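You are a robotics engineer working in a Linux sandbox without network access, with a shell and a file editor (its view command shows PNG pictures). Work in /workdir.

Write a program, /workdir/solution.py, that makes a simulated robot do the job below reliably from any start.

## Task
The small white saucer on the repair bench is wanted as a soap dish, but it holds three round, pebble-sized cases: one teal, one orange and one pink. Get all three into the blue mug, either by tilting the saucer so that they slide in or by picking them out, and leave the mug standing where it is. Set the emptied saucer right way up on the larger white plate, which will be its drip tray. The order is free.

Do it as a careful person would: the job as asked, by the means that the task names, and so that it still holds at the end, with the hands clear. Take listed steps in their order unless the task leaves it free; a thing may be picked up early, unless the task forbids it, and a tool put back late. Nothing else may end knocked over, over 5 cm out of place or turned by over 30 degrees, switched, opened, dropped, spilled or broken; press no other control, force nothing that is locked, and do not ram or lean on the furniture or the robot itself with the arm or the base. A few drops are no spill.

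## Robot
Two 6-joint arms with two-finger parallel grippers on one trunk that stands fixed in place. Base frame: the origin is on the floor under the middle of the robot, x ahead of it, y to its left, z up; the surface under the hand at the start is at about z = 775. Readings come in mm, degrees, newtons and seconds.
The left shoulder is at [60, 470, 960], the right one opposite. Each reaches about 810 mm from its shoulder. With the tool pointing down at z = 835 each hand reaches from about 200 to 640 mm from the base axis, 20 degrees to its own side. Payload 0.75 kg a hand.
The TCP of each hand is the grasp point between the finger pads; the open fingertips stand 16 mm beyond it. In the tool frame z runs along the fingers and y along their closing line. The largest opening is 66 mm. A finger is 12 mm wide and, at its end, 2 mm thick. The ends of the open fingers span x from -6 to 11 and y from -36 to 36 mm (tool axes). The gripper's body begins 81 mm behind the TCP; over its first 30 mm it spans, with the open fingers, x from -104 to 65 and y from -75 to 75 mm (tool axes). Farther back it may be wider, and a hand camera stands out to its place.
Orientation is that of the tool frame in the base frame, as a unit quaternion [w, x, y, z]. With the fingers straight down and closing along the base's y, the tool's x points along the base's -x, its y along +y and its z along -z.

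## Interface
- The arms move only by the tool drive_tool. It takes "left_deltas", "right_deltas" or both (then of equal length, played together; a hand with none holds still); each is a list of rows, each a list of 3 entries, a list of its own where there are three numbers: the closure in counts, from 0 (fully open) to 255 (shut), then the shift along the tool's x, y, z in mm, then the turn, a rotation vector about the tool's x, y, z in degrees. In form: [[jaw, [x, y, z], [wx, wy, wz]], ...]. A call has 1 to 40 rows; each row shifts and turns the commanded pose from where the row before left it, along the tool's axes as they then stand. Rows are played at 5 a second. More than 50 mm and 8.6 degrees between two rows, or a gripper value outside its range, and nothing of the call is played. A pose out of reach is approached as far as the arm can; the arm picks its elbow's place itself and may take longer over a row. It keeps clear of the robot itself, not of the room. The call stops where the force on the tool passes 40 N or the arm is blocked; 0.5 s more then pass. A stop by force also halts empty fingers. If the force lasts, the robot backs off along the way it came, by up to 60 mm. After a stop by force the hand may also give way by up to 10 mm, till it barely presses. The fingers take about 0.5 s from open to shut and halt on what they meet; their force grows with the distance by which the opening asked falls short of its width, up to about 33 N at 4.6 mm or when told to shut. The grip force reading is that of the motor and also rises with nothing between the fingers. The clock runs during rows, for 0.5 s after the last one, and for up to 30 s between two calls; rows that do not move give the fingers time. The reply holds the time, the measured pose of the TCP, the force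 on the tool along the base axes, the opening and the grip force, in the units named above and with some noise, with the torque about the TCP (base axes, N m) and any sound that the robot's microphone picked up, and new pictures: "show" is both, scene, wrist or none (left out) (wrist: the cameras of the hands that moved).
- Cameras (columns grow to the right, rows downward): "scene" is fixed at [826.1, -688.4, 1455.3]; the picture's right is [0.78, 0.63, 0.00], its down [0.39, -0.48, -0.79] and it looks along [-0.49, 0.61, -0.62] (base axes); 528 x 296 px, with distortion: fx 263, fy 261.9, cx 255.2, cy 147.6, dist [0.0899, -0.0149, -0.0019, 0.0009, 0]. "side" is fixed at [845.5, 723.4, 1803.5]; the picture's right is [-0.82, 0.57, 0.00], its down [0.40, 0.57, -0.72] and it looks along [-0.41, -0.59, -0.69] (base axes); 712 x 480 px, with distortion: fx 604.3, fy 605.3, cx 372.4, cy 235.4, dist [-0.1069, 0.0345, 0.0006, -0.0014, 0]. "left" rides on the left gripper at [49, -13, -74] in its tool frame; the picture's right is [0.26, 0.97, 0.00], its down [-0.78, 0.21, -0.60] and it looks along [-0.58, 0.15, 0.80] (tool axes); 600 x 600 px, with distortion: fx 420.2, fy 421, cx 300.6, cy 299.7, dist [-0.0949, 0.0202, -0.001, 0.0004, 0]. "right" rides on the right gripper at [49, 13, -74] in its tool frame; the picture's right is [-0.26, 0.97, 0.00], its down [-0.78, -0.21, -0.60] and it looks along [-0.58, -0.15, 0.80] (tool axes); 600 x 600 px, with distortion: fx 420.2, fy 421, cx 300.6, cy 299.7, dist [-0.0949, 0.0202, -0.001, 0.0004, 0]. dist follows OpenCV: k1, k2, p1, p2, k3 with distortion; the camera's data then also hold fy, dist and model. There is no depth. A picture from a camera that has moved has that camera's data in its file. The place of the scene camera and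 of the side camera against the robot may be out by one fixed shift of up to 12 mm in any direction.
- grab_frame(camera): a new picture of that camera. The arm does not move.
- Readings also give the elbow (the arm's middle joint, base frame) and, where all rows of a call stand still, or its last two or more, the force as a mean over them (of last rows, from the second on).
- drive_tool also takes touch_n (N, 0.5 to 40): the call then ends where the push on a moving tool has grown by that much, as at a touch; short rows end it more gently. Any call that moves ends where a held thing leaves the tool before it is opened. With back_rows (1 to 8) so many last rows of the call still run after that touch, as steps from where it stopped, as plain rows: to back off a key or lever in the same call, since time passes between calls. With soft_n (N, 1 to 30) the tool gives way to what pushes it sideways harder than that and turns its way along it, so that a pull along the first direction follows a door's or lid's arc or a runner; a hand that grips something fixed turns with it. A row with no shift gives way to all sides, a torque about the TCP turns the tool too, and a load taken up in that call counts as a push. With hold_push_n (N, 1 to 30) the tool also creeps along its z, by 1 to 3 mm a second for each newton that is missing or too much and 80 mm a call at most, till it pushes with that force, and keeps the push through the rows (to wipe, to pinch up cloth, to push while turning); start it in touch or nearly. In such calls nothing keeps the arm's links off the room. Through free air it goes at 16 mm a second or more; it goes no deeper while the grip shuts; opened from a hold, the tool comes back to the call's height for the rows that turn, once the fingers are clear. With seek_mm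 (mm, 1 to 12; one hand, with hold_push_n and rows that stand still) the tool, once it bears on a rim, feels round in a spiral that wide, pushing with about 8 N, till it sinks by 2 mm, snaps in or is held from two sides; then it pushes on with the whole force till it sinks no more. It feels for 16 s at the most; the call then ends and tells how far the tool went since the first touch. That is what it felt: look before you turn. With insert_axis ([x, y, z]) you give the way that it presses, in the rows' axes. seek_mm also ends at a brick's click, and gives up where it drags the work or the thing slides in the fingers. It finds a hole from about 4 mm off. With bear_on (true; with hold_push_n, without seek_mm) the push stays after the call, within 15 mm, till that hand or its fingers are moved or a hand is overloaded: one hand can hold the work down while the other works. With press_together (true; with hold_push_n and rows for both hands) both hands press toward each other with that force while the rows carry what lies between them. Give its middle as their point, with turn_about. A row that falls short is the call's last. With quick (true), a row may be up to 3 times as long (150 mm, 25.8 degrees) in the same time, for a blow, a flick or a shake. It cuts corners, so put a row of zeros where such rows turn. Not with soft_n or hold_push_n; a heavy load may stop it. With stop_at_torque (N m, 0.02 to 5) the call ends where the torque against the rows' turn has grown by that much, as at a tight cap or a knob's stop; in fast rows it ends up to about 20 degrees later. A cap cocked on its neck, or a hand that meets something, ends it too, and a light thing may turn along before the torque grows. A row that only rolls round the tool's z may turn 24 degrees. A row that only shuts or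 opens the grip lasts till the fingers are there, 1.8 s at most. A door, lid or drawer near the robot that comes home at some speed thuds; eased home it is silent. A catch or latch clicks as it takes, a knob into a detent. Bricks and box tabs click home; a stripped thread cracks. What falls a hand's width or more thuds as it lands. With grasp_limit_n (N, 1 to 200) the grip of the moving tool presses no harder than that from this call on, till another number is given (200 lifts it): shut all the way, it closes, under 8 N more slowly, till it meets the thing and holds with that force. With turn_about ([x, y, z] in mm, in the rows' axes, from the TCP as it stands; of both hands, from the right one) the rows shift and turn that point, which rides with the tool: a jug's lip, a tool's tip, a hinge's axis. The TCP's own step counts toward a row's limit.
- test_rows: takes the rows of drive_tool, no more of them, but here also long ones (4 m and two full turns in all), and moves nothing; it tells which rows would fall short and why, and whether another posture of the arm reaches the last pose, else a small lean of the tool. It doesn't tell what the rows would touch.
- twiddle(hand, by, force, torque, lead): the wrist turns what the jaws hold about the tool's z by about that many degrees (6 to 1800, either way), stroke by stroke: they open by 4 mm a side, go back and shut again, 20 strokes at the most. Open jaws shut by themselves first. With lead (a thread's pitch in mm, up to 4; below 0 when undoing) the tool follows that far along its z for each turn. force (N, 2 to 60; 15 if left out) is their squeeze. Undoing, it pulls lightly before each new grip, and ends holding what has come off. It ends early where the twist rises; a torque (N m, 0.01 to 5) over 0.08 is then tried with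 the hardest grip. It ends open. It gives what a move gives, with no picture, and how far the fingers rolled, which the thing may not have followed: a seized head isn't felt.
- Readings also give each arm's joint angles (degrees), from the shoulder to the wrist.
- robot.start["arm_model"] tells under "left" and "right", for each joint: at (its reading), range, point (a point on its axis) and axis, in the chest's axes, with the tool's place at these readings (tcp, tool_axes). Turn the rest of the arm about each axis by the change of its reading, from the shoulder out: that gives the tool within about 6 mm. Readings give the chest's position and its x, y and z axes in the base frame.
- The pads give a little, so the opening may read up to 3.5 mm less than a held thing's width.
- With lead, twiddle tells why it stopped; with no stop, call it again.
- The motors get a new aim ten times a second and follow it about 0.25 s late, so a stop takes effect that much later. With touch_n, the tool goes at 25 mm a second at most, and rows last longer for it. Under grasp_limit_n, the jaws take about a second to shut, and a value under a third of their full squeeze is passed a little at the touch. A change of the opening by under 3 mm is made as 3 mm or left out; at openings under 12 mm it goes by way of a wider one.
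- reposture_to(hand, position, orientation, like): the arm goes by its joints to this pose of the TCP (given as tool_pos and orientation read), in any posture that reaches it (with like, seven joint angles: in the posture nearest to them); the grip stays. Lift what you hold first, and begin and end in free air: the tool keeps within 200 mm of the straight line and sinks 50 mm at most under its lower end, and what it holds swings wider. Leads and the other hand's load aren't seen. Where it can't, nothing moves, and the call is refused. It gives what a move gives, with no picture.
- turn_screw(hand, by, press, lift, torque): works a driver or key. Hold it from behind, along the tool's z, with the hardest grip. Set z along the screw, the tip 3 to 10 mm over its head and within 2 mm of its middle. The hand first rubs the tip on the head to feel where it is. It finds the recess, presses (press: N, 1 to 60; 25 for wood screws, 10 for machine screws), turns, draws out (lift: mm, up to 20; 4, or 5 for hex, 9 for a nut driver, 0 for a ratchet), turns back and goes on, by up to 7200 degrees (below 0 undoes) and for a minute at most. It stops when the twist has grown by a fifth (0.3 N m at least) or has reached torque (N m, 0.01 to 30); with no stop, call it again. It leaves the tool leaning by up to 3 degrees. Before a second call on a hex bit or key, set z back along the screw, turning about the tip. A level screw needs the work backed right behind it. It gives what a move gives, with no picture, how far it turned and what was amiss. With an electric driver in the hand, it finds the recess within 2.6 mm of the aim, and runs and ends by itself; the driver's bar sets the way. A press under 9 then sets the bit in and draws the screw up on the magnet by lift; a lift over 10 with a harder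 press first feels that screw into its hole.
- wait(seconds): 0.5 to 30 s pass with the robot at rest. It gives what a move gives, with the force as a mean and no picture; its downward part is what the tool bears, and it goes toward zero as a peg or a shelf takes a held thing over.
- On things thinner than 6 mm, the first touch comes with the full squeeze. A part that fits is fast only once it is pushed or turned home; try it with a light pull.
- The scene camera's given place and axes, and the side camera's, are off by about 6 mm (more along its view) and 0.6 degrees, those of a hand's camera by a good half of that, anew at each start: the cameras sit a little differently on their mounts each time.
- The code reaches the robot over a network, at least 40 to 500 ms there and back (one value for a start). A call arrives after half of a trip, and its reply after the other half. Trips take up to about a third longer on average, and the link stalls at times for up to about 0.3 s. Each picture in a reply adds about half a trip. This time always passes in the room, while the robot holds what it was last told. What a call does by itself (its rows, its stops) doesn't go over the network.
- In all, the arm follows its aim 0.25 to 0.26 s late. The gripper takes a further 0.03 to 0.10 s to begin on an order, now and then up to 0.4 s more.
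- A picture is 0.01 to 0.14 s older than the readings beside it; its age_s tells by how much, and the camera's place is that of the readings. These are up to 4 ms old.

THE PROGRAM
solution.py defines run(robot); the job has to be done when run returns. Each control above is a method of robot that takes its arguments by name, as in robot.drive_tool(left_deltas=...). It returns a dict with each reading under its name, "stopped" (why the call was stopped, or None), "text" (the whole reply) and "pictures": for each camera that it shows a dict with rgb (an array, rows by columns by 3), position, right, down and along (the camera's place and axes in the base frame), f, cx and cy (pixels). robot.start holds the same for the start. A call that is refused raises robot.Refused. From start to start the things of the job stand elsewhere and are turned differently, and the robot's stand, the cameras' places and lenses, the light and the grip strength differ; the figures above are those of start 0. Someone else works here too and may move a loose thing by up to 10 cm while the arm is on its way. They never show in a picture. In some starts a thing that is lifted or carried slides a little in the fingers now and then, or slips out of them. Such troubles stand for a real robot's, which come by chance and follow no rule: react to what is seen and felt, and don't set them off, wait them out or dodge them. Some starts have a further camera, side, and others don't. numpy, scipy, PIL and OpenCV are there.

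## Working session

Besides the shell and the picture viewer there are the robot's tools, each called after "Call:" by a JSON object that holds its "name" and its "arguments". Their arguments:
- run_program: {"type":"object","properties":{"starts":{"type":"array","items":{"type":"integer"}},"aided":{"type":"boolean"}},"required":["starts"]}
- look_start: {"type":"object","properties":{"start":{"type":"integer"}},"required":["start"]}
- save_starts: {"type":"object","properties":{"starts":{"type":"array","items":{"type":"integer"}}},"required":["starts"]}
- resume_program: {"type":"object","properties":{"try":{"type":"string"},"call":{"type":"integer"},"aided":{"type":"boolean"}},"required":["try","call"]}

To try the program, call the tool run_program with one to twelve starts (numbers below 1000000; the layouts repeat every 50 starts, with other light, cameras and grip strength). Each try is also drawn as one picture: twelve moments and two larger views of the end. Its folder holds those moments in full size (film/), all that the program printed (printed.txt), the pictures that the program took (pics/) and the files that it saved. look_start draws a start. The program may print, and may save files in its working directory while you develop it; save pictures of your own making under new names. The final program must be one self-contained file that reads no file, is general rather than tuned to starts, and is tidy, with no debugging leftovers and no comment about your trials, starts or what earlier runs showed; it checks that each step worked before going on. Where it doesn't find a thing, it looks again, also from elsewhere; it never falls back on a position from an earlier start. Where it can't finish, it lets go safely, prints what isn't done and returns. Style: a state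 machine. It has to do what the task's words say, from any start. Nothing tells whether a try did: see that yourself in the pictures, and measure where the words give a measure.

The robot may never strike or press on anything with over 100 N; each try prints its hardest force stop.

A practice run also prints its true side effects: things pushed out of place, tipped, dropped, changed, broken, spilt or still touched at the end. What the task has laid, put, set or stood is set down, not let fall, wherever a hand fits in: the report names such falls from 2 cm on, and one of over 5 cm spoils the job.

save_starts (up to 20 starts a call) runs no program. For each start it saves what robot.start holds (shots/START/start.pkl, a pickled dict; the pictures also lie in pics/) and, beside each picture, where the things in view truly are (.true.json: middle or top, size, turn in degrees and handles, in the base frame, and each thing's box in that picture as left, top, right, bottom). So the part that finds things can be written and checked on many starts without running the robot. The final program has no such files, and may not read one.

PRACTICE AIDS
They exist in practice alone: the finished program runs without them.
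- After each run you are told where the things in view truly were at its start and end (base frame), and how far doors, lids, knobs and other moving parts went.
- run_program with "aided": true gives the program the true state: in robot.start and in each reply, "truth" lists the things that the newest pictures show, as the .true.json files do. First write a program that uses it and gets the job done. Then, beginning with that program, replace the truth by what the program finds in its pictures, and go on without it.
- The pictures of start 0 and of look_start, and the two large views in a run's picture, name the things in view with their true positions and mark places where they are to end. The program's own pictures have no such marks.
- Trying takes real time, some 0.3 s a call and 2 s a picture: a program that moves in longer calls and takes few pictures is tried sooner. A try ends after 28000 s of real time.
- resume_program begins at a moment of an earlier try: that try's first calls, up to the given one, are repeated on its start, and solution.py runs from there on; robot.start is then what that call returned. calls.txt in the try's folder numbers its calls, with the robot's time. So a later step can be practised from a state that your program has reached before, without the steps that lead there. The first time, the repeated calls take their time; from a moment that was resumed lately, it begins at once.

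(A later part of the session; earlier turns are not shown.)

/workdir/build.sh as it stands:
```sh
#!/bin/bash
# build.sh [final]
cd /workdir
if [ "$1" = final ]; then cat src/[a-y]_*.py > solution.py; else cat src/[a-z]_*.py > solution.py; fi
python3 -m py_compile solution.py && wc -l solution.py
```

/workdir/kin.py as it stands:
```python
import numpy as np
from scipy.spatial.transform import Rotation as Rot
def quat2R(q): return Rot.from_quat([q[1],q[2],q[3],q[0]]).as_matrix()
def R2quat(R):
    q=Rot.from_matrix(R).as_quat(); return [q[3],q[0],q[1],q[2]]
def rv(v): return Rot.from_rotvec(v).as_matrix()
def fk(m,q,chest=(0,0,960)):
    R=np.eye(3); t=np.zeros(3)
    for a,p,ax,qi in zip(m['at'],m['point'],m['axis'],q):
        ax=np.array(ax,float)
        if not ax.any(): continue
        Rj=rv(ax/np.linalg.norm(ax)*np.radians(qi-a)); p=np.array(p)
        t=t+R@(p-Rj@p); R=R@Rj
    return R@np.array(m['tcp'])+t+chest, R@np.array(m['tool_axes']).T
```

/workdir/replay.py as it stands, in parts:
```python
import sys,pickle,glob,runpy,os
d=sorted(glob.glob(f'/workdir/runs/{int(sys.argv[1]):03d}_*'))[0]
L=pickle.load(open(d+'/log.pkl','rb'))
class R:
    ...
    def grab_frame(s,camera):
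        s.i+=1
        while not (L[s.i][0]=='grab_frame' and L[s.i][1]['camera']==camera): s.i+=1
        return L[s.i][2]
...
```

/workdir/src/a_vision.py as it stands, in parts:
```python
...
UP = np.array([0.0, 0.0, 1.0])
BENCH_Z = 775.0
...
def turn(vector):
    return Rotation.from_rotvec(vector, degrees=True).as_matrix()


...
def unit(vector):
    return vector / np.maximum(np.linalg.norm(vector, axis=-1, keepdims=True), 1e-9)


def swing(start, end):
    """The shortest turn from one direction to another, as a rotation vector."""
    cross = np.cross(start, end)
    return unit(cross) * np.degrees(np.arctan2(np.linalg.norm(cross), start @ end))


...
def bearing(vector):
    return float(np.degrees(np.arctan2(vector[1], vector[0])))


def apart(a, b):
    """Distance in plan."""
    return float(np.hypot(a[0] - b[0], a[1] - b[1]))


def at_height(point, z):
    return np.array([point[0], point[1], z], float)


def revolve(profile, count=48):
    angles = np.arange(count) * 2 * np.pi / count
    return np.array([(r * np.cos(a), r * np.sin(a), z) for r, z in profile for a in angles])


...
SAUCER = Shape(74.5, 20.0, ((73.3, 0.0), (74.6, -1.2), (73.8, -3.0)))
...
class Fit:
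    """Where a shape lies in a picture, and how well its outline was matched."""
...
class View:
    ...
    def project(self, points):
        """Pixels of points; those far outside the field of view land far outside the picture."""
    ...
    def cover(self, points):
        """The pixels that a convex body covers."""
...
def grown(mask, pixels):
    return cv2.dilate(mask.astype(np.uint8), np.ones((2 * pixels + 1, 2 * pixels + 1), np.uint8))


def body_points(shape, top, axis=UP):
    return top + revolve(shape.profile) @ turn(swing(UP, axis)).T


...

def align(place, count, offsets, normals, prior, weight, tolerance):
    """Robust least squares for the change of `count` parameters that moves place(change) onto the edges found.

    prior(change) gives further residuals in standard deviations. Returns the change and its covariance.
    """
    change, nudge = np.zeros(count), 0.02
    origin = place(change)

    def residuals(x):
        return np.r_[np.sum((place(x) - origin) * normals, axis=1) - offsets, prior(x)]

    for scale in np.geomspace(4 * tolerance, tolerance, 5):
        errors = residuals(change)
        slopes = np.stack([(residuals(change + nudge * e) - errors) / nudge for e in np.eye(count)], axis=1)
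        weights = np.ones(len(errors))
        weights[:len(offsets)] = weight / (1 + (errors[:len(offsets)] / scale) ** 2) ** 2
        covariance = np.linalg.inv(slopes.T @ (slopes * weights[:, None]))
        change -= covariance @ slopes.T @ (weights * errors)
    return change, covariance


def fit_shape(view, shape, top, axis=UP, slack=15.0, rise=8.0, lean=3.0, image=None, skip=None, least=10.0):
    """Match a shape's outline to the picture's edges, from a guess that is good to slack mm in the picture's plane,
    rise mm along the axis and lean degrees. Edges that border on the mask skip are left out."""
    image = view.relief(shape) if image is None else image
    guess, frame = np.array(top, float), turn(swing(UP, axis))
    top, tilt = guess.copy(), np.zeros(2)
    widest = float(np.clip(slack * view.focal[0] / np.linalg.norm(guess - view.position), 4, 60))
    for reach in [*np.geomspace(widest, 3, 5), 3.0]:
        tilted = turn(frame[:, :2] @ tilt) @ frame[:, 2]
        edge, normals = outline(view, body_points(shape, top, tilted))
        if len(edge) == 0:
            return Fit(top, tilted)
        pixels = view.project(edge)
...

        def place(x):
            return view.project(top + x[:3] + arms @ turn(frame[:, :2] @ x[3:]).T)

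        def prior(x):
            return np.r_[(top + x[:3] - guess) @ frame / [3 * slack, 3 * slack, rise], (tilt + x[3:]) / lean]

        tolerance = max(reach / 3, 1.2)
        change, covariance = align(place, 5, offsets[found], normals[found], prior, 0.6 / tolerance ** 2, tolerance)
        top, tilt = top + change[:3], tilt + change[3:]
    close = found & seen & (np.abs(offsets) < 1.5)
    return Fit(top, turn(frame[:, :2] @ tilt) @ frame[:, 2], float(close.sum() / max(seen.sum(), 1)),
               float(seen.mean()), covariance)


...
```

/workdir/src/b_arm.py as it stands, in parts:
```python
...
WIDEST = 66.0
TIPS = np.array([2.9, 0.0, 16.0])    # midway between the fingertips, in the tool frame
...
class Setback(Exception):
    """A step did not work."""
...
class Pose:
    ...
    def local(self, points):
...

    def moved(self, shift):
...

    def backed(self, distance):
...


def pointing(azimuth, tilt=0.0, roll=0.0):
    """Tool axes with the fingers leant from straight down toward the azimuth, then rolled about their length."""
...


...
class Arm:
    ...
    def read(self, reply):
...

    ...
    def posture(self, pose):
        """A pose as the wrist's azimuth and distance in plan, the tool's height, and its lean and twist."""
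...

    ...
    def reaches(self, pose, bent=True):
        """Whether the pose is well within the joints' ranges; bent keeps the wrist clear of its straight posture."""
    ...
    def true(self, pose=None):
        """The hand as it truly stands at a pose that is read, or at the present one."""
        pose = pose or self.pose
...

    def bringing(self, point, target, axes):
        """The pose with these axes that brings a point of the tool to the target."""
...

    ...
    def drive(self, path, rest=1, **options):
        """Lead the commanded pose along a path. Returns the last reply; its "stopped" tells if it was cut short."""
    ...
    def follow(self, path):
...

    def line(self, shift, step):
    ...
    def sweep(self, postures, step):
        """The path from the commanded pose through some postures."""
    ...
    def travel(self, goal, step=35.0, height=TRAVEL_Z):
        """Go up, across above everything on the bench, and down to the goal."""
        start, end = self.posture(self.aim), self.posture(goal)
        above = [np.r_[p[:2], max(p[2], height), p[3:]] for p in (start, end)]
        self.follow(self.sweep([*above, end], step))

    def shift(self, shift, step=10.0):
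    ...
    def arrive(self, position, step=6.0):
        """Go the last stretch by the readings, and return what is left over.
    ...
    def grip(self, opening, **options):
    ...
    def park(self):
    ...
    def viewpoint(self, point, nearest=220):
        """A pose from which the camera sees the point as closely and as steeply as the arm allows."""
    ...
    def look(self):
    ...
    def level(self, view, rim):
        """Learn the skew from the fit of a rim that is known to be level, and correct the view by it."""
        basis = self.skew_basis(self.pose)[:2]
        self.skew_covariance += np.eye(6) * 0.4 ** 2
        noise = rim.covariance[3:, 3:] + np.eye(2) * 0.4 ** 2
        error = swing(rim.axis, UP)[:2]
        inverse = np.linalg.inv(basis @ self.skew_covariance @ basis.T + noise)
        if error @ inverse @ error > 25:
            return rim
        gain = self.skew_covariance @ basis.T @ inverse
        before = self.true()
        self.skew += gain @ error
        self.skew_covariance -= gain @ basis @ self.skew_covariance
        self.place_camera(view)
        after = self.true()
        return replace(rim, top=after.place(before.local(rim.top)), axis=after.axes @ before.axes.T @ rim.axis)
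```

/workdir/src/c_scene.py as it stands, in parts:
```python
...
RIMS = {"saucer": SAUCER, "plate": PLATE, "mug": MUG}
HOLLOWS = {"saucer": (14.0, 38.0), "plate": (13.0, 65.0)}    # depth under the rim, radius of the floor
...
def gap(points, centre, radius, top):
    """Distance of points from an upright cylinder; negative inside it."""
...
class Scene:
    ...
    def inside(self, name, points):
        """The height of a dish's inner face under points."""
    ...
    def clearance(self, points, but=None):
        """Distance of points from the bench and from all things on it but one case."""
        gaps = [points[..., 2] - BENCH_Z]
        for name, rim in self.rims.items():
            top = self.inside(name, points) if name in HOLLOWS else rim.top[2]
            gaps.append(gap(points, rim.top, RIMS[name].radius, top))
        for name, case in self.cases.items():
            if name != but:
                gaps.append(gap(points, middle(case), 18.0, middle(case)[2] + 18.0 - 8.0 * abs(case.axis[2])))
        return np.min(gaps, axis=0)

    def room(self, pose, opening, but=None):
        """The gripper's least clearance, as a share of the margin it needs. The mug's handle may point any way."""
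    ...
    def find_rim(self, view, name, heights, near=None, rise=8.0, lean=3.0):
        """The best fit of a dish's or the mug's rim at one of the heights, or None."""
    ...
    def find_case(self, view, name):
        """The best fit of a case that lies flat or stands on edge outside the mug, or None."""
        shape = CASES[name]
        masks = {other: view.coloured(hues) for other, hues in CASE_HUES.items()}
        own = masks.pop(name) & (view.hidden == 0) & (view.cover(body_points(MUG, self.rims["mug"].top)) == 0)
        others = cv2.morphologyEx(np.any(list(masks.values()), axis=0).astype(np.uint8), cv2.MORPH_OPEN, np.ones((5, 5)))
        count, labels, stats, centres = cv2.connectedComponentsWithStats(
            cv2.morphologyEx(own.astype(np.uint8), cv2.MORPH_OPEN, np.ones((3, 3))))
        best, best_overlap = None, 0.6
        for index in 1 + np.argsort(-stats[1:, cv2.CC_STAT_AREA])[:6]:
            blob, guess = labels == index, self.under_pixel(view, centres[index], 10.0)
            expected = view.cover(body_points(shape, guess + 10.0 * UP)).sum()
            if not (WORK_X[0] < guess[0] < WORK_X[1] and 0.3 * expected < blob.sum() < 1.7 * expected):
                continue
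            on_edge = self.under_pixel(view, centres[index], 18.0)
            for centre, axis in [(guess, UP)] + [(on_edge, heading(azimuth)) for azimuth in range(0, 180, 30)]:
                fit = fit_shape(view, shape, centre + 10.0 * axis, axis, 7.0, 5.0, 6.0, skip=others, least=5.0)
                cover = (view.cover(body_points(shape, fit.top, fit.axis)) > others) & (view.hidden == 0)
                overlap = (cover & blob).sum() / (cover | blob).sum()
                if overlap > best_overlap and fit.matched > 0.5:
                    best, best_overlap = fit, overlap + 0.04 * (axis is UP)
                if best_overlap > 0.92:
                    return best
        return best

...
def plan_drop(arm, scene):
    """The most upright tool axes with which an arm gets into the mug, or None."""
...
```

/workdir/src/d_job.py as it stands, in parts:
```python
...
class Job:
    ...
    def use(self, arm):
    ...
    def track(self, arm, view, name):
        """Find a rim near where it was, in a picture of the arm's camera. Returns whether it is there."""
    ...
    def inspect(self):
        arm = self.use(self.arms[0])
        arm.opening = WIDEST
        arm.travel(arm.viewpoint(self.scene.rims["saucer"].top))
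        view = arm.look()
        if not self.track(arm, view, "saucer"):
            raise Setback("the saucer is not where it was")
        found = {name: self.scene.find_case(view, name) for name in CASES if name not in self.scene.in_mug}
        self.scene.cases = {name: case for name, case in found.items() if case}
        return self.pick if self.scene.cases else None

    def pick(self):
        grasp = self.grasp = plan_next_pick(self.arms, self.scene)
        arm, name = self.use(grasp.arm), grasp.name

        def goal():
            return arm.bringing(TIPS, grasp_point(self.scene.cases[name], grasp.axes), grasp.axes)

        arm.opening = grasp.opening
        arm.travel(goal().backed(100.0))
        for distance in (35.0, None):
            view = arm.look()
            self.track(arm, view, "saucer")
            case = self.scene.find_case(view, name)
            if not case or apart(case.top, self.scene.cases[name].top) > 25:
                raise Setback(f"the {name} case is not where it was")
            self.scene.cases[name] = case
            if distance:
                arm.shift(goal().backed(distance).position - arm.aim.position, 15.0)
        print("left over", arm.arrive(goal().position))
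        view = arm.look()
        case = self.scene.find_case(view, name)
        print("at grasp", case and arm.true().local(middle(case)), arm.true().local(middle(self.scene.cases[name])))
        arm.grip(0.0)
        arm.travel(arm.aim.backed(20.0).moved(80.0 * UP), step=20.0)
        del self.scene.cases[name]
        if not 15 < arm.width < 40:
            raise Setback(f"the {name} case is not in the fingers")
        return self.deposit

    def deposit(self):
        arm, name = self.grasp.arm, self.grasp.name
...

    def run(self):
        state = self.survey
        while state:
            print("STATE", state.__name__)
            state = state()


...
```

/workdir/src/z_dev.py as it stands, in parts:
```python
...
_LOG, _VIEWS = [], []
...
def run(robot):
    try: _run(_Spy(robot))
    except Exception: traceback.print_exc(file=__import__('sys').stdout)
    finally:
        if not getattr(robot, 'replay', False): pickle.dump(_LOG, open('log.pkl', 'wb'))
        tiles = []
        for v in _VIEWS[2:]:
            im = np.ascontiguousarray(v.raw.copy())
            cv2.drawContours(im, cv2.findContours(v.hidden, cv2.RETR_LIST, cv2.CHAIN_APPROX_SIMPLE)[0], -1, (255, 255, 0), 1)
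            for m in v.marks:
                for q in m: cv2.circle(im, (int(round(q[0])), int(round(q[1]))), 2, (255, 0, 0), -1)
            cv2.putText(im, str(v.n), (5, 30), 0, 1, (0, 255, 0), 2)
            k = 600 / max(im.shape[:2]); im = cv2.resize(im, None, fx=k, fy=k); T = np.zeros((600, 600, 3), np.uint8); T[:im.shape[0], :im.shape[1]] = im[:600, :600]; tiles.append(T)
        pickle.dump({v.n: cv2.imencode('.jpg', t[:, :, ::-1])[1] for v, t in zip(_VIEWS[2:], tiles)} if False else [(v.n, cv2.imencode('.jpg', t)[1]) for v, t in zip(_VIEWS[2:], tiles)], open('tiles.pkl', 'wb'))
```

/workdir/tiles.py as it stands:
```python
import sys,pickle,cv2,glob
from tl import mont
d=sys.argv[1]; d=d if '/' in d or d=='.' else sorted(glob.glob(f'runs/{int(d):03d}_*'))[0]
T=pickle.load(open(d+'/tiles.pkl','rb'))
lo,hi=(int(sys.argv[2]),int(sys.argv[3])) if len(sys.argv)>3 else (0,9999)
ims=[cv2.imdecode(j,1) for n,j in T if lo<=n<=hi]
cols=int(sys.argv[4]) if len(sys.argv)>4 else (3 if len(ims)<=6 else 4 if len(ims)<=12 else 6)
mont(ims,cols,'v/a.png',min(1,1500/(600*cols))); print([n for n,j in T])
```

```bash
cd /workdir; python3 - <<'EOF'
p='src/a_vision.py'; s=open(p).read()
s=s.replace('''def align(place, count, offsets, normals, prior, weight, tolerance):
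    """Robust least squares for the change of `count` parameters that moves place(change) onto the edges found.

    prior(change) gives further residuals in standard deviations. Returns the change and its covariance.
    """
    change, nudge = np.zeros(count), 0.02
    origin = place(change)

    def residuals(x):
        return np.r_[np.sum((place(x) - origin) * normals, axis=1) - offsets, prior(x)]
''','''def align(place, count, offsets, normals, prior, weight, tolerance):
    """Robust least squares for the change of `count` parameters that moves place(change) onto the edges found.

    prior(change) gives further residuals in standard deviations. Returns the change and its covariance.
    """
    change, nudge = np.zeros(count), 0.02
    origin = place(change)

    def residuals(x):
        return np.r_[np.sum((place(x) - origin) * normals, axis=1) - offsets, prior(x)]
''')
s=s.replace('''    rise mm along the axis and lean degrees. Edges that border on the mask skip are left out."""''','''    rise mm along the axis and lean degrees. Edges that border on the mask skip are left out.

    Blur moves all edges outward or inward alike, so that bloom is fitted too."""''')
s=s.replace('''            return view.project(top + x[:3] + arms @ turn(frame[:, :2] @ x[3:]).T)
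''','''            return view.project(top + x[:3] + arms @ turn(frame[:, :2] @ x[3:5]).T) + x[5] * normals[found]
''')
s=s.replace('''[3 * slack, 3 * slack, rise], (tilt + x[3:]) / lean]''','''[3 * slack, 3 * slack, rise],
                         (tilt + x[3:5]) / lean, x[5] / 0.6]''')
s=s.replace('''align(place, 5, offsets''','''align(place, 6, offsets''')
s=s.replace('''        top, tilt = top + change[:3], tilt + change[3:]
    close = found & seen & (np.abs(offsets) < 1.5)''','''        top, tilt = top + change[:3], tilt + change[3:5]
    close = found & seen & (np.abs(offsets - change[5]) < 1.5)''')
s=s.replace("float(seen.mean()), covariance)","float(seen.mean()), covariance[:5, :5])")
open(p,'w').write(s)

p='src/b_arm.py'; s=open(p).read()
s=s.replace('''        self.follow(self.sweep([*above, end], step))
''','''        self.skew_covariance += np.eye(6) * 1.0 ** 2
        self.follow(self.sweep([*above, end], step))
''')
s=s.replace("self.skew_covariance += np.eye(6) * 0.4 ** 2","self.skew_covariance += np.eye(6) * 0.3 ** 2")
open(p,'w').write(s)

p='src/c_scene.py'; s=open(p).read()
s=s.replace("axis, 7.0, 5.0, 6.0, skip=others","axis, 7.0, 1.5, 6.0, skip=others")
s=s.replace('''        for name, rim in self.rims.items():
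            top = self.inside(name, points) if name in HOLLOWS else rim.top[2]
            gaps.append(gap(points, rim.top, RIMS[name].radius, top))
''','''        for name, rim in self.rims.items():
            if name != but:
                top = self.inside(name, points) if name in HOLLOWS else rim.top[2]
                gaps.append(gap(points, rim.top, RIMS[name].radius, top))
''')
s+='''

def rim_axes(arm, centre, pitch):
    """Tool axes for pinching the saucer's near edge from above and below, with the camera on the upper side."""
    return pointing(bearing(centre - arm.shoulder), 90.0 - pitch, 90.0 * np.sign(arm.mount.position[1]))


def rim_point(saucer, axes):
    """Where the fingertips go: on the saucer's wall, a pad's length in from its near edge."""
    inward = unit(axes[:, 2] - (axes[:, 2] @ saucer.axis) * saucer.axis)
    return saucer.top - 58.0 * inward - 8.5 * saucer.axis
'''
open(p,'w').write(s)

p='src/d_job.py'; s=open(p).read()
s=s.replace("return self.pick if self.scene.cases else None","return self.pick if self.scene.cases else self.take_saucer")
s=s.replace("apart(case.top, self.scene.cases[name].top) > 25","apart(case.top, self.scene.cases[name].top) > 45")
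s=s.replace('''    def run(self):
        state''','''    def take_saucer(self):
        arm = self.use(self.arms[1])
        arm.opening = WIDEST
        for name in ("plate", "saucer"):
            arm.travel(arm.viewpoint(self.scene.rims[name].top, 260))
            if not self.track(arm, arm.look(), name):
                raise Setback(f"the {name} is not where it was")
        axes = rim_axes(arm, self.scene.rims["saucer"].top, 28.0)

        def goal():
            return arm.bringing(TIPS, rim_point(replace(self.scene.rims["saucer"], axis=UP), axes), axes)

        arm.opening = 32.0
        arm.travel(goal().backed(100.0))
        for distance in (42.0, None):
            if not self.track(arm, arm.look(), "saucer"):
                raise Setback("the saucer is not where it was")
            if distance:
                arm.shift(goal().backed(distance).position - arm.aim.position, 15.0)
        print("left over", arm.arrive(goal().position))
        self.track(arm, arm.look(), "saucer")
        arm.grip(0.0)
        self.held = self.scene.rims["saucer"]
        self.held = Fit(arm.true().local(self.held.top), self.held.axis @ arm.true().axes)
        self.see_held(arm)
        arm.shift(70.0 * UP, 12.0)
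        self.see_held(arm)
        return self.set_saucer

    def see_held(self, arm):
        view, hand = arm.look(), arm.true()
        near = Fit(hand.place(self.held.top), hand.axes @ self.held.axis)
        fit = self.scene.find_rim(view, "saucer", [near.top[2]], near, 15.0, 10.0)
        if fit:
            self.held = Fit(hand.local(fit.top), fit.axis @ hand.axes)
        print("held", self.held.top, self.held.axis * 57.3)
        return view

    def set_saucer(self):
        arm = self.arms[1]
        plate = self.scene.rims["plate"]
        axes = rim_axes(arm, plate.top, 38.0)

        def goal():
            foot = self.held.top + revolve(((36.0, -20.0),)) @ turn(swing(UP, self.held.axis)).T
            pose = arm.bringing(foot.mean(axis=0), self.scene.rims["plate"].top, axes)
            return pose.moved(-UP * (arm.true(pose).place(foot)[:, 2].min() - self.scene.rims["plate"].top[2] + 13.0))

        arm.travel(goal().moved(70.0 * UP), step=15.0, height=arm.aim.position[2])
        for distance in (25.0, None):
            view = self.see_held(arm)
            hand = arm.true()
            view.hidden |= grown(view.cover(body_points(SAUCER, hand.place(self.held.top), hand.axes @ self.held.axis)), 4)
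            self.track(arm, view, "plate")
            if distance:
                arm.shift(goal().moved(distance * UP).position - arm.aim.position, 10.0)
        print("left over", arm.arrive(goal().position, 4.0))
        self.see_held(arm)
        arm.grip(14.0)
        self.see_held(arm)
        hand = arm.true()
        drop = hand.place(TIPS + [0, -7 * np.sign(arm.mount.position[1]), 0])[2] - (self.scene.rims["plate"].top[2] - 2.0)
        print("drop", drop)
        arm.shift(-max(drop, 0) * UP, 4.0)
        self.see_held(arm)
        back = -unit(at_height(axes[:, 2], 0.0))
        arm.shift(30.0 * back + 12.0 * UP, 5.0)
        arm.look()
        arm.shift(20.0 * back + 50.0 * UP, 15.0)
        arm.opening = WIDEST
        arm.travel(arm.viewpoint(plate.top, 260))
        view = arm.look()
        self.track(arm, view, "plate")
        arm.park()
        self.robot.grab_frame(camera="scene")
        self.robot.grab_frame(camera="side")

    def run(self):
        state''')
open(p,'w').write(s)

p='src/z_dev.py'; s=open(p).read()
s=s.replace("pickle.dump(_LOG, open('log.pkl', 'wb'))","pickle.dump([(n, kw, dict(o, pictures={c: {k: v for k, v in q.items() if k != 'rgb'} for c, q in o.get('pictures', {}).items()})) for n, kw, o in _LOG], open('log.pkl', 'wb'))")
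s=s.replace("{v.n: cv2.imencode('.jpg', t[:, :, ::-1])[1] for v, t in zip(_VIEWS[2:], tiles)} if False else ","")
s=s.replace("cv2.imencode('.jpg', t)[1]","cv2.imencode('.jpg', t, [1, 85])[1]")
open(p,'w').write(s)
p='replay.py'; s=open(p).read()
s=s.replace("d=sorted(glob.glob(f'/workdir/runs/{int(sys.argv[1]):03d}_*'))[0]\nL=pickle.load(open(d+'/log.pkl','rb'))","from tl import load\nL=load(sys.argv[1])")
open(p,'w').write(s)
EOF
cat >> tl.py <<'EOF'
def rundir(n): return sorted(glob.glob(f'/workdir/runs/{int(n):03d}_*'))[0]
def load(n):
    d=rundir(n); L=pickle.load(open(d+'/log.pkl','rb'))
    files={c:sorted(glob.glob(f'{d}/pics/*_{c}.png')) for c in('left','right','scene','side')}
    for k,kw,o in L:
        for c,p in o['pictures'].items(): p['rgb']=cv2.imread(files[c].pop(0))[:,:,::-1].copy()
    return L
EOF
./build.sh
```

```text
982 solution.py
```

Call:
{"name": "run_program", "arguments": {"starts": [0], "aided": true}}

```text
start 0: the program ran to its end; ended at 38 s after 13 calls; force stops 0; side effects: earplug case is still touched; picture: runs/008_start0/film.png
truly, at the start (base frame, mm): earplug case middle [480.0, -91.0, 836.0], turned -90.0 degrees; mug middle [406.0, 208.0, 822.0], turned -94.0 degrees; earplug case middle [500.0, -58.0, 836.0], turned -90.0 degrees; earplug case middle [460.0, -58.0, 836.0], turned -90.0 degrees; saucer middle [480.0, -70.0, 830.0], turned -90.0 degrees; side plate middle [457.0, -307.0, 785.0], turned -71.0 degrees; duct tape middle [480.0, -70.0, 799.0], turned -90.0 degrees; valve middle [680.0, -280.0, 820.0], turned -90.0 degrees; valve middle [680.0, -350.0, 820.0], turned -90.0 degrees; valve middle [680.0, -420.0, 820.0], turned -90.0 degrees; fume extractor switch middle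 [690.0, -511.0, 908.0], turned to -0.0 degrees (shut 0.0, open 36.0); valve tray middle [680.0, -350.0, 783.0], turned -90.0 degrees; nine volt battery middle [662.0, -140.0, 787.0], turned -90.0 degrees; nine volt battery middle [662.0, -70.0, 787.0], turned -90.0 degrees; fume extractor middle [700.0, -514.0, 835.0], turned -20.0 degrees
truly, at the end (base frame, mm): earplug case middle [480.0, -95.0, 910.0], turned -91.0 degrees; mug middle [406.0, 208.0, 822.0], turned -94.0 degrees; earplug case middle [500.0, -57.0, 836.0], turned -90.0 degrees; earplug case middle [460.0, -58.0, 836.0], turned -90.0 degrees; saucer middle [480.0, -70.0, 830.0], turned -90.0 degrees; side plate middle [457.0, -307.0, 785.0], turned -71.0 degrees; duct tape middle [480.0, -70.0, 799.0], turned -90.0 degrees; nine volt battery middle [662.0, -70.0, 787.0], turned -90.0 degrees; nine volt battery middle [662.0, -140.0, 787.0], turned -90.0 degrees; nine volt battery middle [662.0, 0.0, 787.0], turned -90.0 degrees; battery tray middle [700.0, -70.0, 781.0], turned -90.0 degrees; aa cell middle [737.0, -115.0, 786.0], turned -90.0 degrees; aa cell middle [737.0, -70.0, 786.0], turned -90.0 degrees; valve middle [680.0, -280.0, 820.0], turned -90.0 degrees; aa cell middle [737.0, -160.0, 786.0], turned -90.0 degrees; aa cell middle [737.0, -25.0, 786.0], turned -90.0 degrees
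truly, parts that move: fume extractor switch turns from 0 (shut) to 36 (open) degrees: -0 at the start, -0 to -0 on the way, -0 at the end
  44  54   8  76 126] F [-18 -16  -1] w 48.1 0.1  
   [8] t=25.5 r n=2 p [482.7 -87.4 893.1] q [ 39  44  54   8  76 126] F [-16 -15  -2] w 48.1 0.0  PIC
      saucer [481.7 -53.7 847.1] tilt [-0.3  1.4] m 1.00 s 0.44 sd [2.  2.1 0.5 2.5 2.5] 0.1s
      -> [482.1 -53.5 847.2] skew [0.2 0.2 0.  0.3 0.1 0. ] mount [ 46.7   9.9 -67. ]
      teal [480.2 -79.3 849.1] tilt [-1.6  0.2] m 0.78 s 0.99 sd [0.2 0.3 0.9 1.1 0.9] 0.1s
   [9] t=29.9 r n=8 p [483.4 -81.5 858. ] q [ 40  46  57   8  70 126] F [4 3 6] w 48.1 0.2  
   [10] t=31.3 r n=2 p [482.6 -81.3 851.6] q [ 40  47  57   8  69 126] F [-5 -6  2] w 48.1 0.0  
left over [-2.2 -2.6  1.1]
   [11] t=32.5 r n=2 p [482.2 -81.4 850.7] q [ 40  47  57   8  69 126] F [-9 -8  3] w 48.1 0.0  PIC
      teal [479.  -84.5 848.5] tilt [ 4.6 -1.6] m 0.69 s 0.81 sd [0.2 0.4 0.6 1.5 0.9] 0.3s
at grasp [-4.3 -3.  11.5] [-0.2 -2.  11.7]
   [12] t=35.1 r n=5 p [481.7 -81.5 850. ] q [ 40  47  57   8  70 126] F [-14 -14   1] w 34.0 32.9  
   [13] t=37.5 r n=8 p [479.1 -83.9 923.4] q [ 40  46  45   8  85 128] F [ 0  1 -8] w 34.0 32.9  
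STATE deposit
Traceback (most recent call last):
  File "solution.py", line 970, in run
    try: _run(_Spy(robot))
         ~~~~^^^^^^^^^^^^^
  File "solution.py", line 917, in run
    Job(robot).run()
    ~~~~~~~~~~~~~~^^
  File "solution.py", line 913, in run
    state = state()
  File "solution.py", line 813, in deposit
    arm.travel(goal().backed(100.0), step=25.0)
               ~~~~^^
  File "solution.py", line 811, in goal
    return arm.bringing(TIPS, self.scene.rims["mug"].top, axes).backed(-15.0)
           ~~~~~~~~~~~~^^^^^^^^^^^^^^^^^^^^^^^^^^^^^^^^^^^^^^^^
  File "solution.py", line 421, in bringing
    return Pose(target - self.true(Pose(target, axes)).axes @ point, axes)
                         ~~~~~~~~~^^^^^^^^^^^^^^^^^^^^
  File "solution.py", line 417, in true
    return Pose(pose.position, turn(self.skew_basis(pose) @ self.skew) @ pose.axes)
                                    ~~~~~~~~~~~~~~~^^^^^^
  File "solution.py", line 412, in skew_basis
    return np.hstack([turn([0, 0, self.posture(pose)[0]]), pose.axes])
                                  ~~~~~~~~~~~~^^^^^^
  File "solution.py", line 386, in posture
    wrist = pose.backed(HAND).position - self.shoulder
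            ~~~~~~~~~~~^^^^^^
  File "solution.py", line 332, in backed
    return self.moved(-distance * self.axes[:, 2])
                                  ~~~~~~~~~^^^^^^
TypeError: 'NoneType' object is not subscriptable
```

```bash
cd /workdir; head -30 runs/008_start0/printed.txt; python3 tiles.py 8; sed -i 's/L=pickle.load(open(d+.\/log.pkl.,.rb.)); st=L\[0\]\[2\]/L=pickle.load(open(d+"\/log.pkl","rb")); st=L[0][2]/' lag.py; python3 lag.py 8
```

```text
STATE _truth_survey
STATE inspect
   [1] t=3.4 r n=8 p [ 307.4 -402.3 1077.4] q [ 15 -19 106   0  93   0] F [11  5  6] w 66.0 0.1  
   [2] t=6.3 l n=10 p [ 366.    30.2 1052.4] q [55 32 46 -1 92  3] F [-14  20  -8] w 66.0 0.1  
   [3] t=7.5 l n=2 p [ 366.2   30.  1052.5] q [55 32 46 -1 92  3] F [-13  17  -8] w 66.0 0.1  PIC
      saucer [487.9 -72.2 846.8] tilt [ 1.4 -2.8] m 1.00 s 1.00 sd [1.1 0.9 1.9 0.4 0.4] 0.0s
      -> [478.  -77.1 843.7] skew [-1.5  0.2  0.   1.5  0.3 -0.3] mount [ 47.3 -12.8 -70.4]
      teal [477.7 -98.2 849.2] tilt [ 0.9 -2.3] m 1.00 s 0.66 sd [1.1 1.3 1.5 3.7 3.2] 0.3s
      orange [497.9 -64.7 849.2] tilt [-2.   1.2] m 1.00 s 0.83 sd [1.1 0.9 1.5 2.5 3.3] 0.1s
      pink [459.3 -52.3 851.4] tilt [-65.9  31.3] m 1.00 s 0.65 sd [2.7 2.7 5.5 2.5 2.2] 0.2s
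STATE pick
      PLAN teal right 0.39 posture [ 38.8 537.5 849.2   8.   -6.  127.2] 1.4s
   [4] t=15.0 l n=17 p [ 303.5  406.2 1080.5] q [ 14 -20 107   1  94  -1] F [12 -4  6] w 66.0 0.1  
   [5] t=19.5 r n=17 p [ 479.4 -118.1  952.7] q [ 37  37  56   8  81 124] F [-9 -8 -1] w 48.1 0.0  
   [6] t=20.7 r n=2 p [ 479.4 -118.   952.6] q [ 37  37  56   8  81 124] F [-9 -7 -1] w 48.1 0.0  PIC
      saucer [482.4 -51.5 850.1] tilt [ 0.1 -1.4] m 1.00 s 0.53 sd [0.9 0.7 1.  2.1 2. ] 0.1s
      -> [480.6 -51.5 850. ] skew [0.3 0.4 0.  0.5 0.  0.1] mount [ 46.7   9.9 -67. ]
      teal [480.5 -74.6 853.7] tilt [-2.4 -1.2] m 1.00 s 1.00 sd [0.1 0.1 1.2 1.4 1.5] 0.1s
   [7] t=24.3 r n=6 p [482.5 -87.7 893. ] q [ 39  44  54   8  76 126] F [-18 -16  -1] w 48.1 0.1  
   [8] t=25.5 r n=2 p [482.7 -87.4 893.1] q [ 39  44  54   8  76 126] F [-16 -15  -2] w 48.1 0.0  PIC
      saucer [481.7 -53.7 847.1] tilt [-0.3  1.4] m 1.00 s 0.44 sd [2.  2.1 0.5 2.5 2.5] 0.1s
      -> [482.1 -53.5 847.2] skew [0.2 0.2 0.  0.3 0.1 0. ] mount [ 46.7   9.9 -67. ]
      teal [480.2 -79.3 849.1] tilt [-1.6  0.2] m 0.78 s 0.99 sd [0.2 0.3 0.9 1.1 0.9] 0.1s
   [9] t=29.9 r n=8 p [483.4 -81.5 858. ] q [ 40  46  57   8  70 126] F [4 3 6] w 48.1 0.2  
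   [10] t=31.3 r n=2 p [482.6 -81.3 851.6] q [ 40  47  57   8  69 126] F [-5 -6  2] w 48.1 0.0  
left over [-2.2 -2.6  1.1]
   [11] t=32.5 r n=2 p [482.2 -81.4 850.7] q [ 40  47  57   8  69 126] F [-9 -8  3] w 48.1 0.0  PIC
      teal [479.  -84.5 848.5] tilt [ 4.6 -1.6] m 0.69 s 0.81 sd [0.2 0.4 0.6 1.5 0.9] 0.3s
at grasp [-4.3 -3.  11.5] [-0.2 -2.  11.7]
   [12] t=35.1 r n=5 p [481.7 -81.5 850. ] q [ 40  47  57   8  70 126] F [-14 -14   1] w 34.0 32.9  
[3, 6, 8, 11]Traceback (most recent call last):
  File "/workdir/lag.py", line 26, in <module>
    for i,h,q,qm,dq,dm,e,o in series(sys.argv[1]):
                              ~~~~~~^^^^^^^^^^^^^
  File "/workdir/lag.py", line 13, in series
    d=sorted(glob.glob(f'runs/{int(n):03d}_*'))[0]; L=pickle.load(open(d+"/log.pkl","rb")); st=L[0][2]
                                                                  ~~~~^^^^^^^^^^^^^^^^^^^
FileNotFoundError: [Errno 2] No such file or directory: 'runs/008_start0/log.pkl'
```

View /workdir/v/a.png

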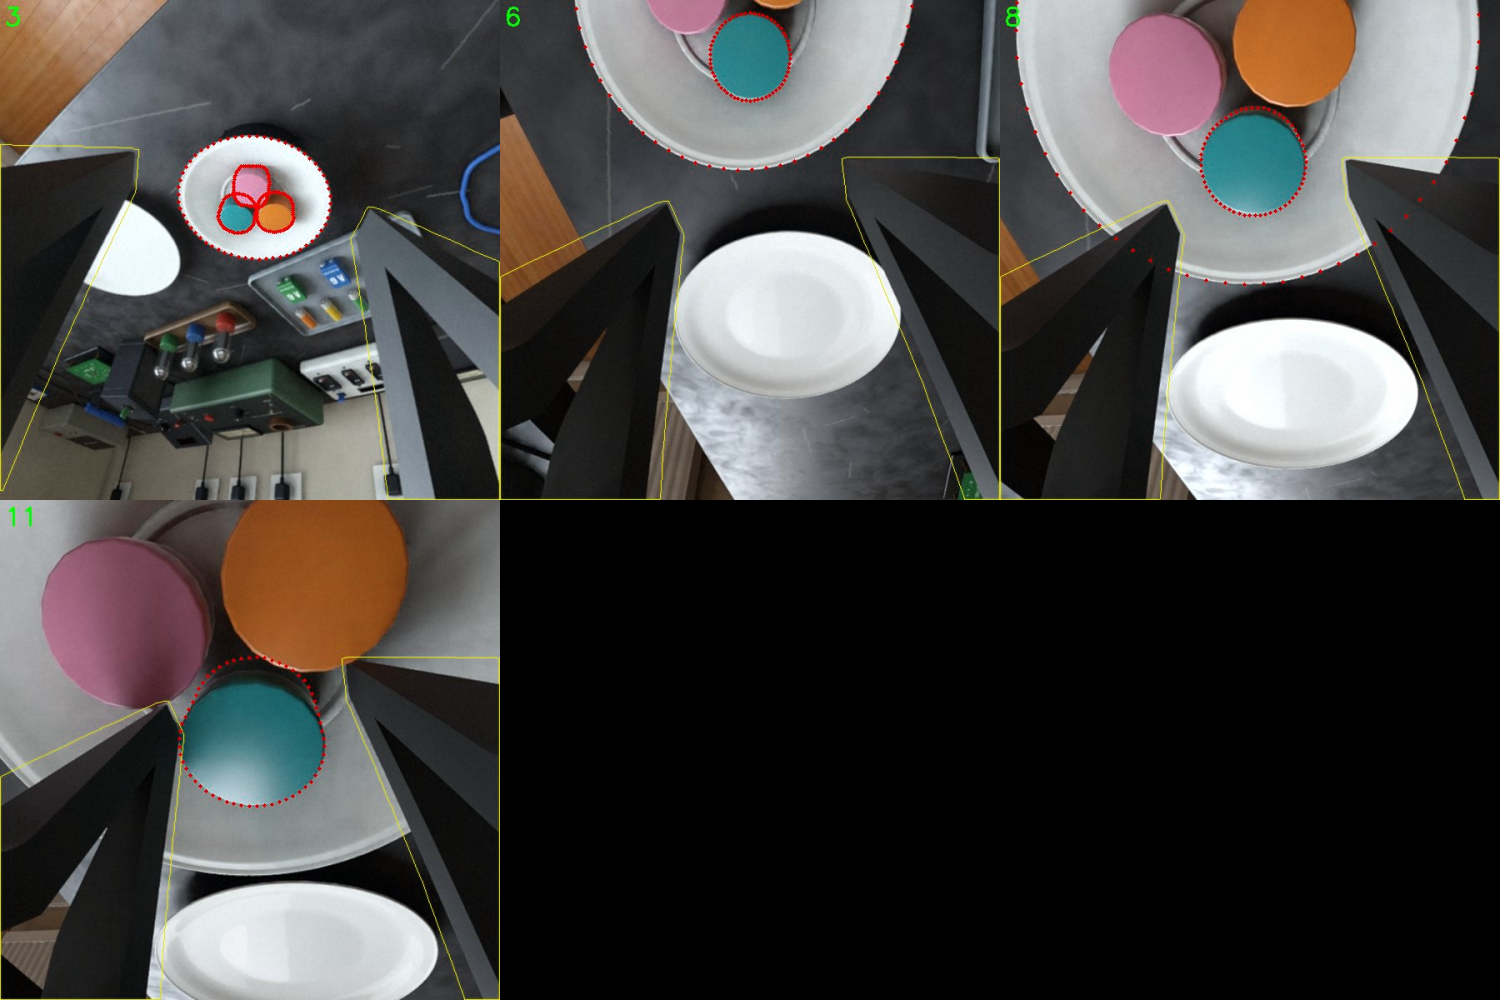

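```bash
cd /workdir; python3 - <<'EOF'
p='src/z_dev.py'; s=open(p).read()
s=s.replace("if not getattr(robot, 'replay', False):","if type(robot).__name__ != 'R':")
open(p,'w').write(s)
p='src/c_scene.py'; s=open(p).read()
s=s.replace('''overlap + 0.04 * (axis is UP)
                if best_overlap > 0.92:
                    return best
''','''overlap + 0.15 * (axis is UP)
                if best_overlap > 0.92:
                    return best
''')
s+='''

def plan_aside(arms, scene, arm, axes):
    """A free place on the bench that both arms reach, and the tool axes turned about the vertical to suit it."""
    turned = turn([0, 0, -arm.posture(arm.pose)[0]]) @ axes
    options = []
    for x, y in itertools.product(range(370, 461, 30), range(-120, 201, 20)):
        place = np.array([x, y, BENCH_Z], float)
        pose = Pose(place + 25.0 * UP, turn([0, 0, bearing(place - arm.shoulder)]) @ turned)
        free = min(apart(place, rim.top) - RIMS[name].radius - 35 * (name == "mug") for name, rim in scene.rims.items())
        free = min([free] + [apart(place, case.top) - 18.0 for case in scene.cases.values()])
        far = max(apart(place, other.shoulder) for other in arms)
        if arm.reaches(pose.moved(60.0 * UP)):
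            options.append((min(free / 70, scene.room(pose, 48.0)) - far / 600, place, pose.axes))
    return max(options, key=lambda option: option[0])[1:]
'''
open(p,'w').write(s)
p='src/d_job.py'; s=open(p).read()
s=s.replace('''        return self.deposit

''','''        return self.deposit if plan_drop(arm, self.scene) is not None else self.put_aside

    def put_aside(self):
        arm = self.grasp.arm
        place, axes = plan_aside(self.arms, self.scene, arm, self.grasp.axes)
        goal = arm.bringing(TIPS, place + 10.0 * UP, axes)
        arm.travel(goal.moved(22.0 * UP), step=25.0)
        arm.look()
        arm.drive(arm.line(-36.0 * UP, 3.0), touch_n=5.0)
        arm.grip(48.0)
        arm.look()
        arm.shift(60.0 * UP, 20.0)
        self.aside = place
        return self.inspect

''')
open(p,'w').write(s)
EOF
./build.sh
```

```text
1010 solution.py
```

Call:
{"name": "run_program", "arguments": {"starts": [0], "aided": true}}

```text
start 0: the program ran to its end; ended at 203 s after 88 calls; force stops 0; side effects: none; picture: runs/009_start0/film.png
truly, at the start (base frame, mm): earplug case middle [480.0, -91.0, 836.0], turned -90.0 degrees; mug middle [406.0, 208.0, 822.0], turned -94.0 degrees; earplug case middle [500.0, -58.0, 836.0], turned -90.0 degrees; earplug case middle [460.0, -58.0, 836.0], turned -90.0 degrees; saucer middle [480.0, -70.0, 830.0], turned -90.0 degrees; side plate middle [457.0, -307.0, 785.0], turned -71.0 degrees; duct tape middle [480.0, -70.0, 799.0], turned -90.0 degrees; valve middle [680.0, -280.0, 820.0], turned -90.0 degrees; valve middle [680.0, -350.0, 820.0], turned -90.0 degrees; valve middle [680.0, -420.0, 820.0], turned -90.0 degrees; fume extractor switch middle [690.0, -511.0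, 908.0], turned to -0.0 degrees (shut 0.0, open 36.0); valve tray middle [680.0, -350.0, 783.0], turned -90.0 degrees; nine volt battery middle [662.0, -140.0, 787.0], turned -90.0 degrees; nine volt battery middle [662.0, -70.0, 787.0], turned -90.0 degrees; fume extractor middle [700.0, -514.0, 835.0], turned -20.0 degrees
truly, at the end (base frame, mm): earplug case middle [396.0, 227.0, 792.0], turned -59.0 degrees; mug middle [406.0, 208.0, 822.0], turned -94.0 degrees; earplug case middle [397.0, 234.0, 819.0], turned -91.0 degrees; earplug case middle [425.0, 220.0, 799.0], turned -105.0 degrees; saucer middle [479.0, -69.0, 830.0], turned -91.0 degrees; side plate middle [457.0, -307.0, 785.0], turned -71.0 degrees; duct tape middle [480.0, -70.0, 799.0], turned -90.0 degrees; nine volt battery middle [662.0, -140.0, 787.0], turned -90.0 degrees; nine volt battery middle [662.0, -70.0, 787.0], turned -90.0 degrees; nine volt battery middle [662.0, 0.0, 787.0], turned -90.0 degrees; valve middle [680.0, -280.0, 820.0], turned -90.0 degrees; battery tray middle [700.0, -70.0, 781.0], turned -90.0 degrees; aa cell middle [737.0, -115.0, 786.0], turned -90.0 degrees; aa cell middle [737.0, -160.0, 786.0], turned -90.0 degrees; aa cell middle [737.0, -70.0, 786.0], turned -90.0 degrees; valve middle [680.0, -350.0, 820.0], turned -90.0 degrees
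truly, parts that move: fume extractor switch turns from 0 (shut) to 36 (open) degrees: -0 at the start, -0 to -0 on the way, -0 at the end
0.8] m 0.95 s 1.00 sd [0.2 0.2 0.9 0.7 0.8] 0.0s
      -> [408.5 222.3 877.1] skew [-2.7 -0.2  0.   0.6 -1.2  0.3] mount [ 47.3 -12.8 -70.4]
in mug True
STATE inspect
   [78] t=179.5 l n=10 p [ 368.7   23.4 1050.5] q [55 34 42  0 94  3] F [-16  23 -13] w 66.0 0.0  
   [79] t=180.7 l n=2 p [ 368.9   23.  1050.2] q [55 34 42  0 94  3] F [-15  23 -11] w 66.0 0.0  PIC
      saucer [480.4 -82.3 848.6] tilt [-0.5 -0.6] m 1.00 s 1.00 sd [1.  1.  1.9 0.4 0.4] 0.0s
      -> [478.8 -80.6 846.8] skew [-2.9  0.1  0.   0.6 -0.9  0.2] mount [ 47.3 -12.8 -70.4]
STATE take_saucer
   [80] t=185.2 l n=17 p [ 306.1  403.9 1073.7] q [ 15 -19 107   1  93   0] F [13 -5  4] w 66.0 0.0  
   [81] t=188.3 r n=10 p [ 435.9 -293.3  980.3] q [ 25  26  71   1 103   2] F [-18  -9  -4] w 66.0 0.0  
   [82] t=189.5 r n=2 p [ 436.  -293.1  980.4] q [ 25  26  71   1 103   2] F [-15  -9  -5] w 66.0 0.0  PIC
      plate [ 449.6 -297.4  793.3] tilt [2.5 3.4] m 1.00 s 0.87 sd [0.5 0.6 1.2 0.9 0.9] 0.0s
      -> [ 459.8 -305.1  794.7] skew [-2.5  1.9  0.   2.4  1.7  1.2] mount [ 46.7   9.9 -67. ]
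   [83] t=192.5 r n=9 p [ 409.7 -118.  1018.7] q [45 29 56  0 95  2] F [-15 -17  -7] w 66.0 0.0  
   [84] t=193.7 r n=2 p [ 409.8 -117.7 1018.8] q [45 29 56  0 95  2] F [-13 -14  -6] w 66.0 0.1  PIC
      saucer [481.  -61.7 843.1] tilt [ 0.7 -2. ] m 1.00 s 0.88 sd [0.6 0.4 1.5 0.5 0.5] 0.1s
      -> [476.3 -64.2 840.5] skew [-2.2  2.7  0.   1.9  2.5  1.7] mount [ 46.7   9.9 -67. ]
   [85] t=197.7 r n=18 p [ 380.2 -161.9  950.2] q [ 44  -1 129  11   2  64] F [11 11 -2] w 32.0 0.1  
   [86] t=198.9 r n=2 p [ 379.9 -162.   950.2] q [ 44  -1 129  11   2  64] F [11 10 -4] w 32.0 0.1  PIC
      saucer [484.9 -83.8 848.6] tilt [0.3 1.4] m 1.00 s 0.83 sd [0.8 0.4 0.9 0.2 0.3] 0.1s
      -> [486.5 -83.4 850.7] skew [-2.9  2.6  0.   1.2  2.5  1.2] mount [ 46.7   9.9 -67. ]
   [87] t=201.5 r n=5 p [ 424.9 -142.2  941.7] q [ 41   7 121  88   3 -15] F [-4 -1  2] w 32.0 0.1  
   [88] t=202.8 r n=2 p [ 424.9 -142.2  941.6] q [ 41   7 121  89   3 -16] F [-3 -1  2] w 32.0 0.1  PIC
      saucer NOT FOUND 0.3s
Traceback (most recent call last):
  File "solution.py", line 998, in run
    try: _run(_Spy(robot))
         ~~~~^^^^^^^^^^^^^
  File "solution.py", line 945, in run
    Job(robot).run()
    ~~~~~~~~~~~~~~^^
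  File "solution.py", line 941, in run
    state = state()
  File "solution.py", line 876, in take_saucer
    raise Setback("the saucer is not where it was")
<run_path>.Setback: the saucer is not where it was
```

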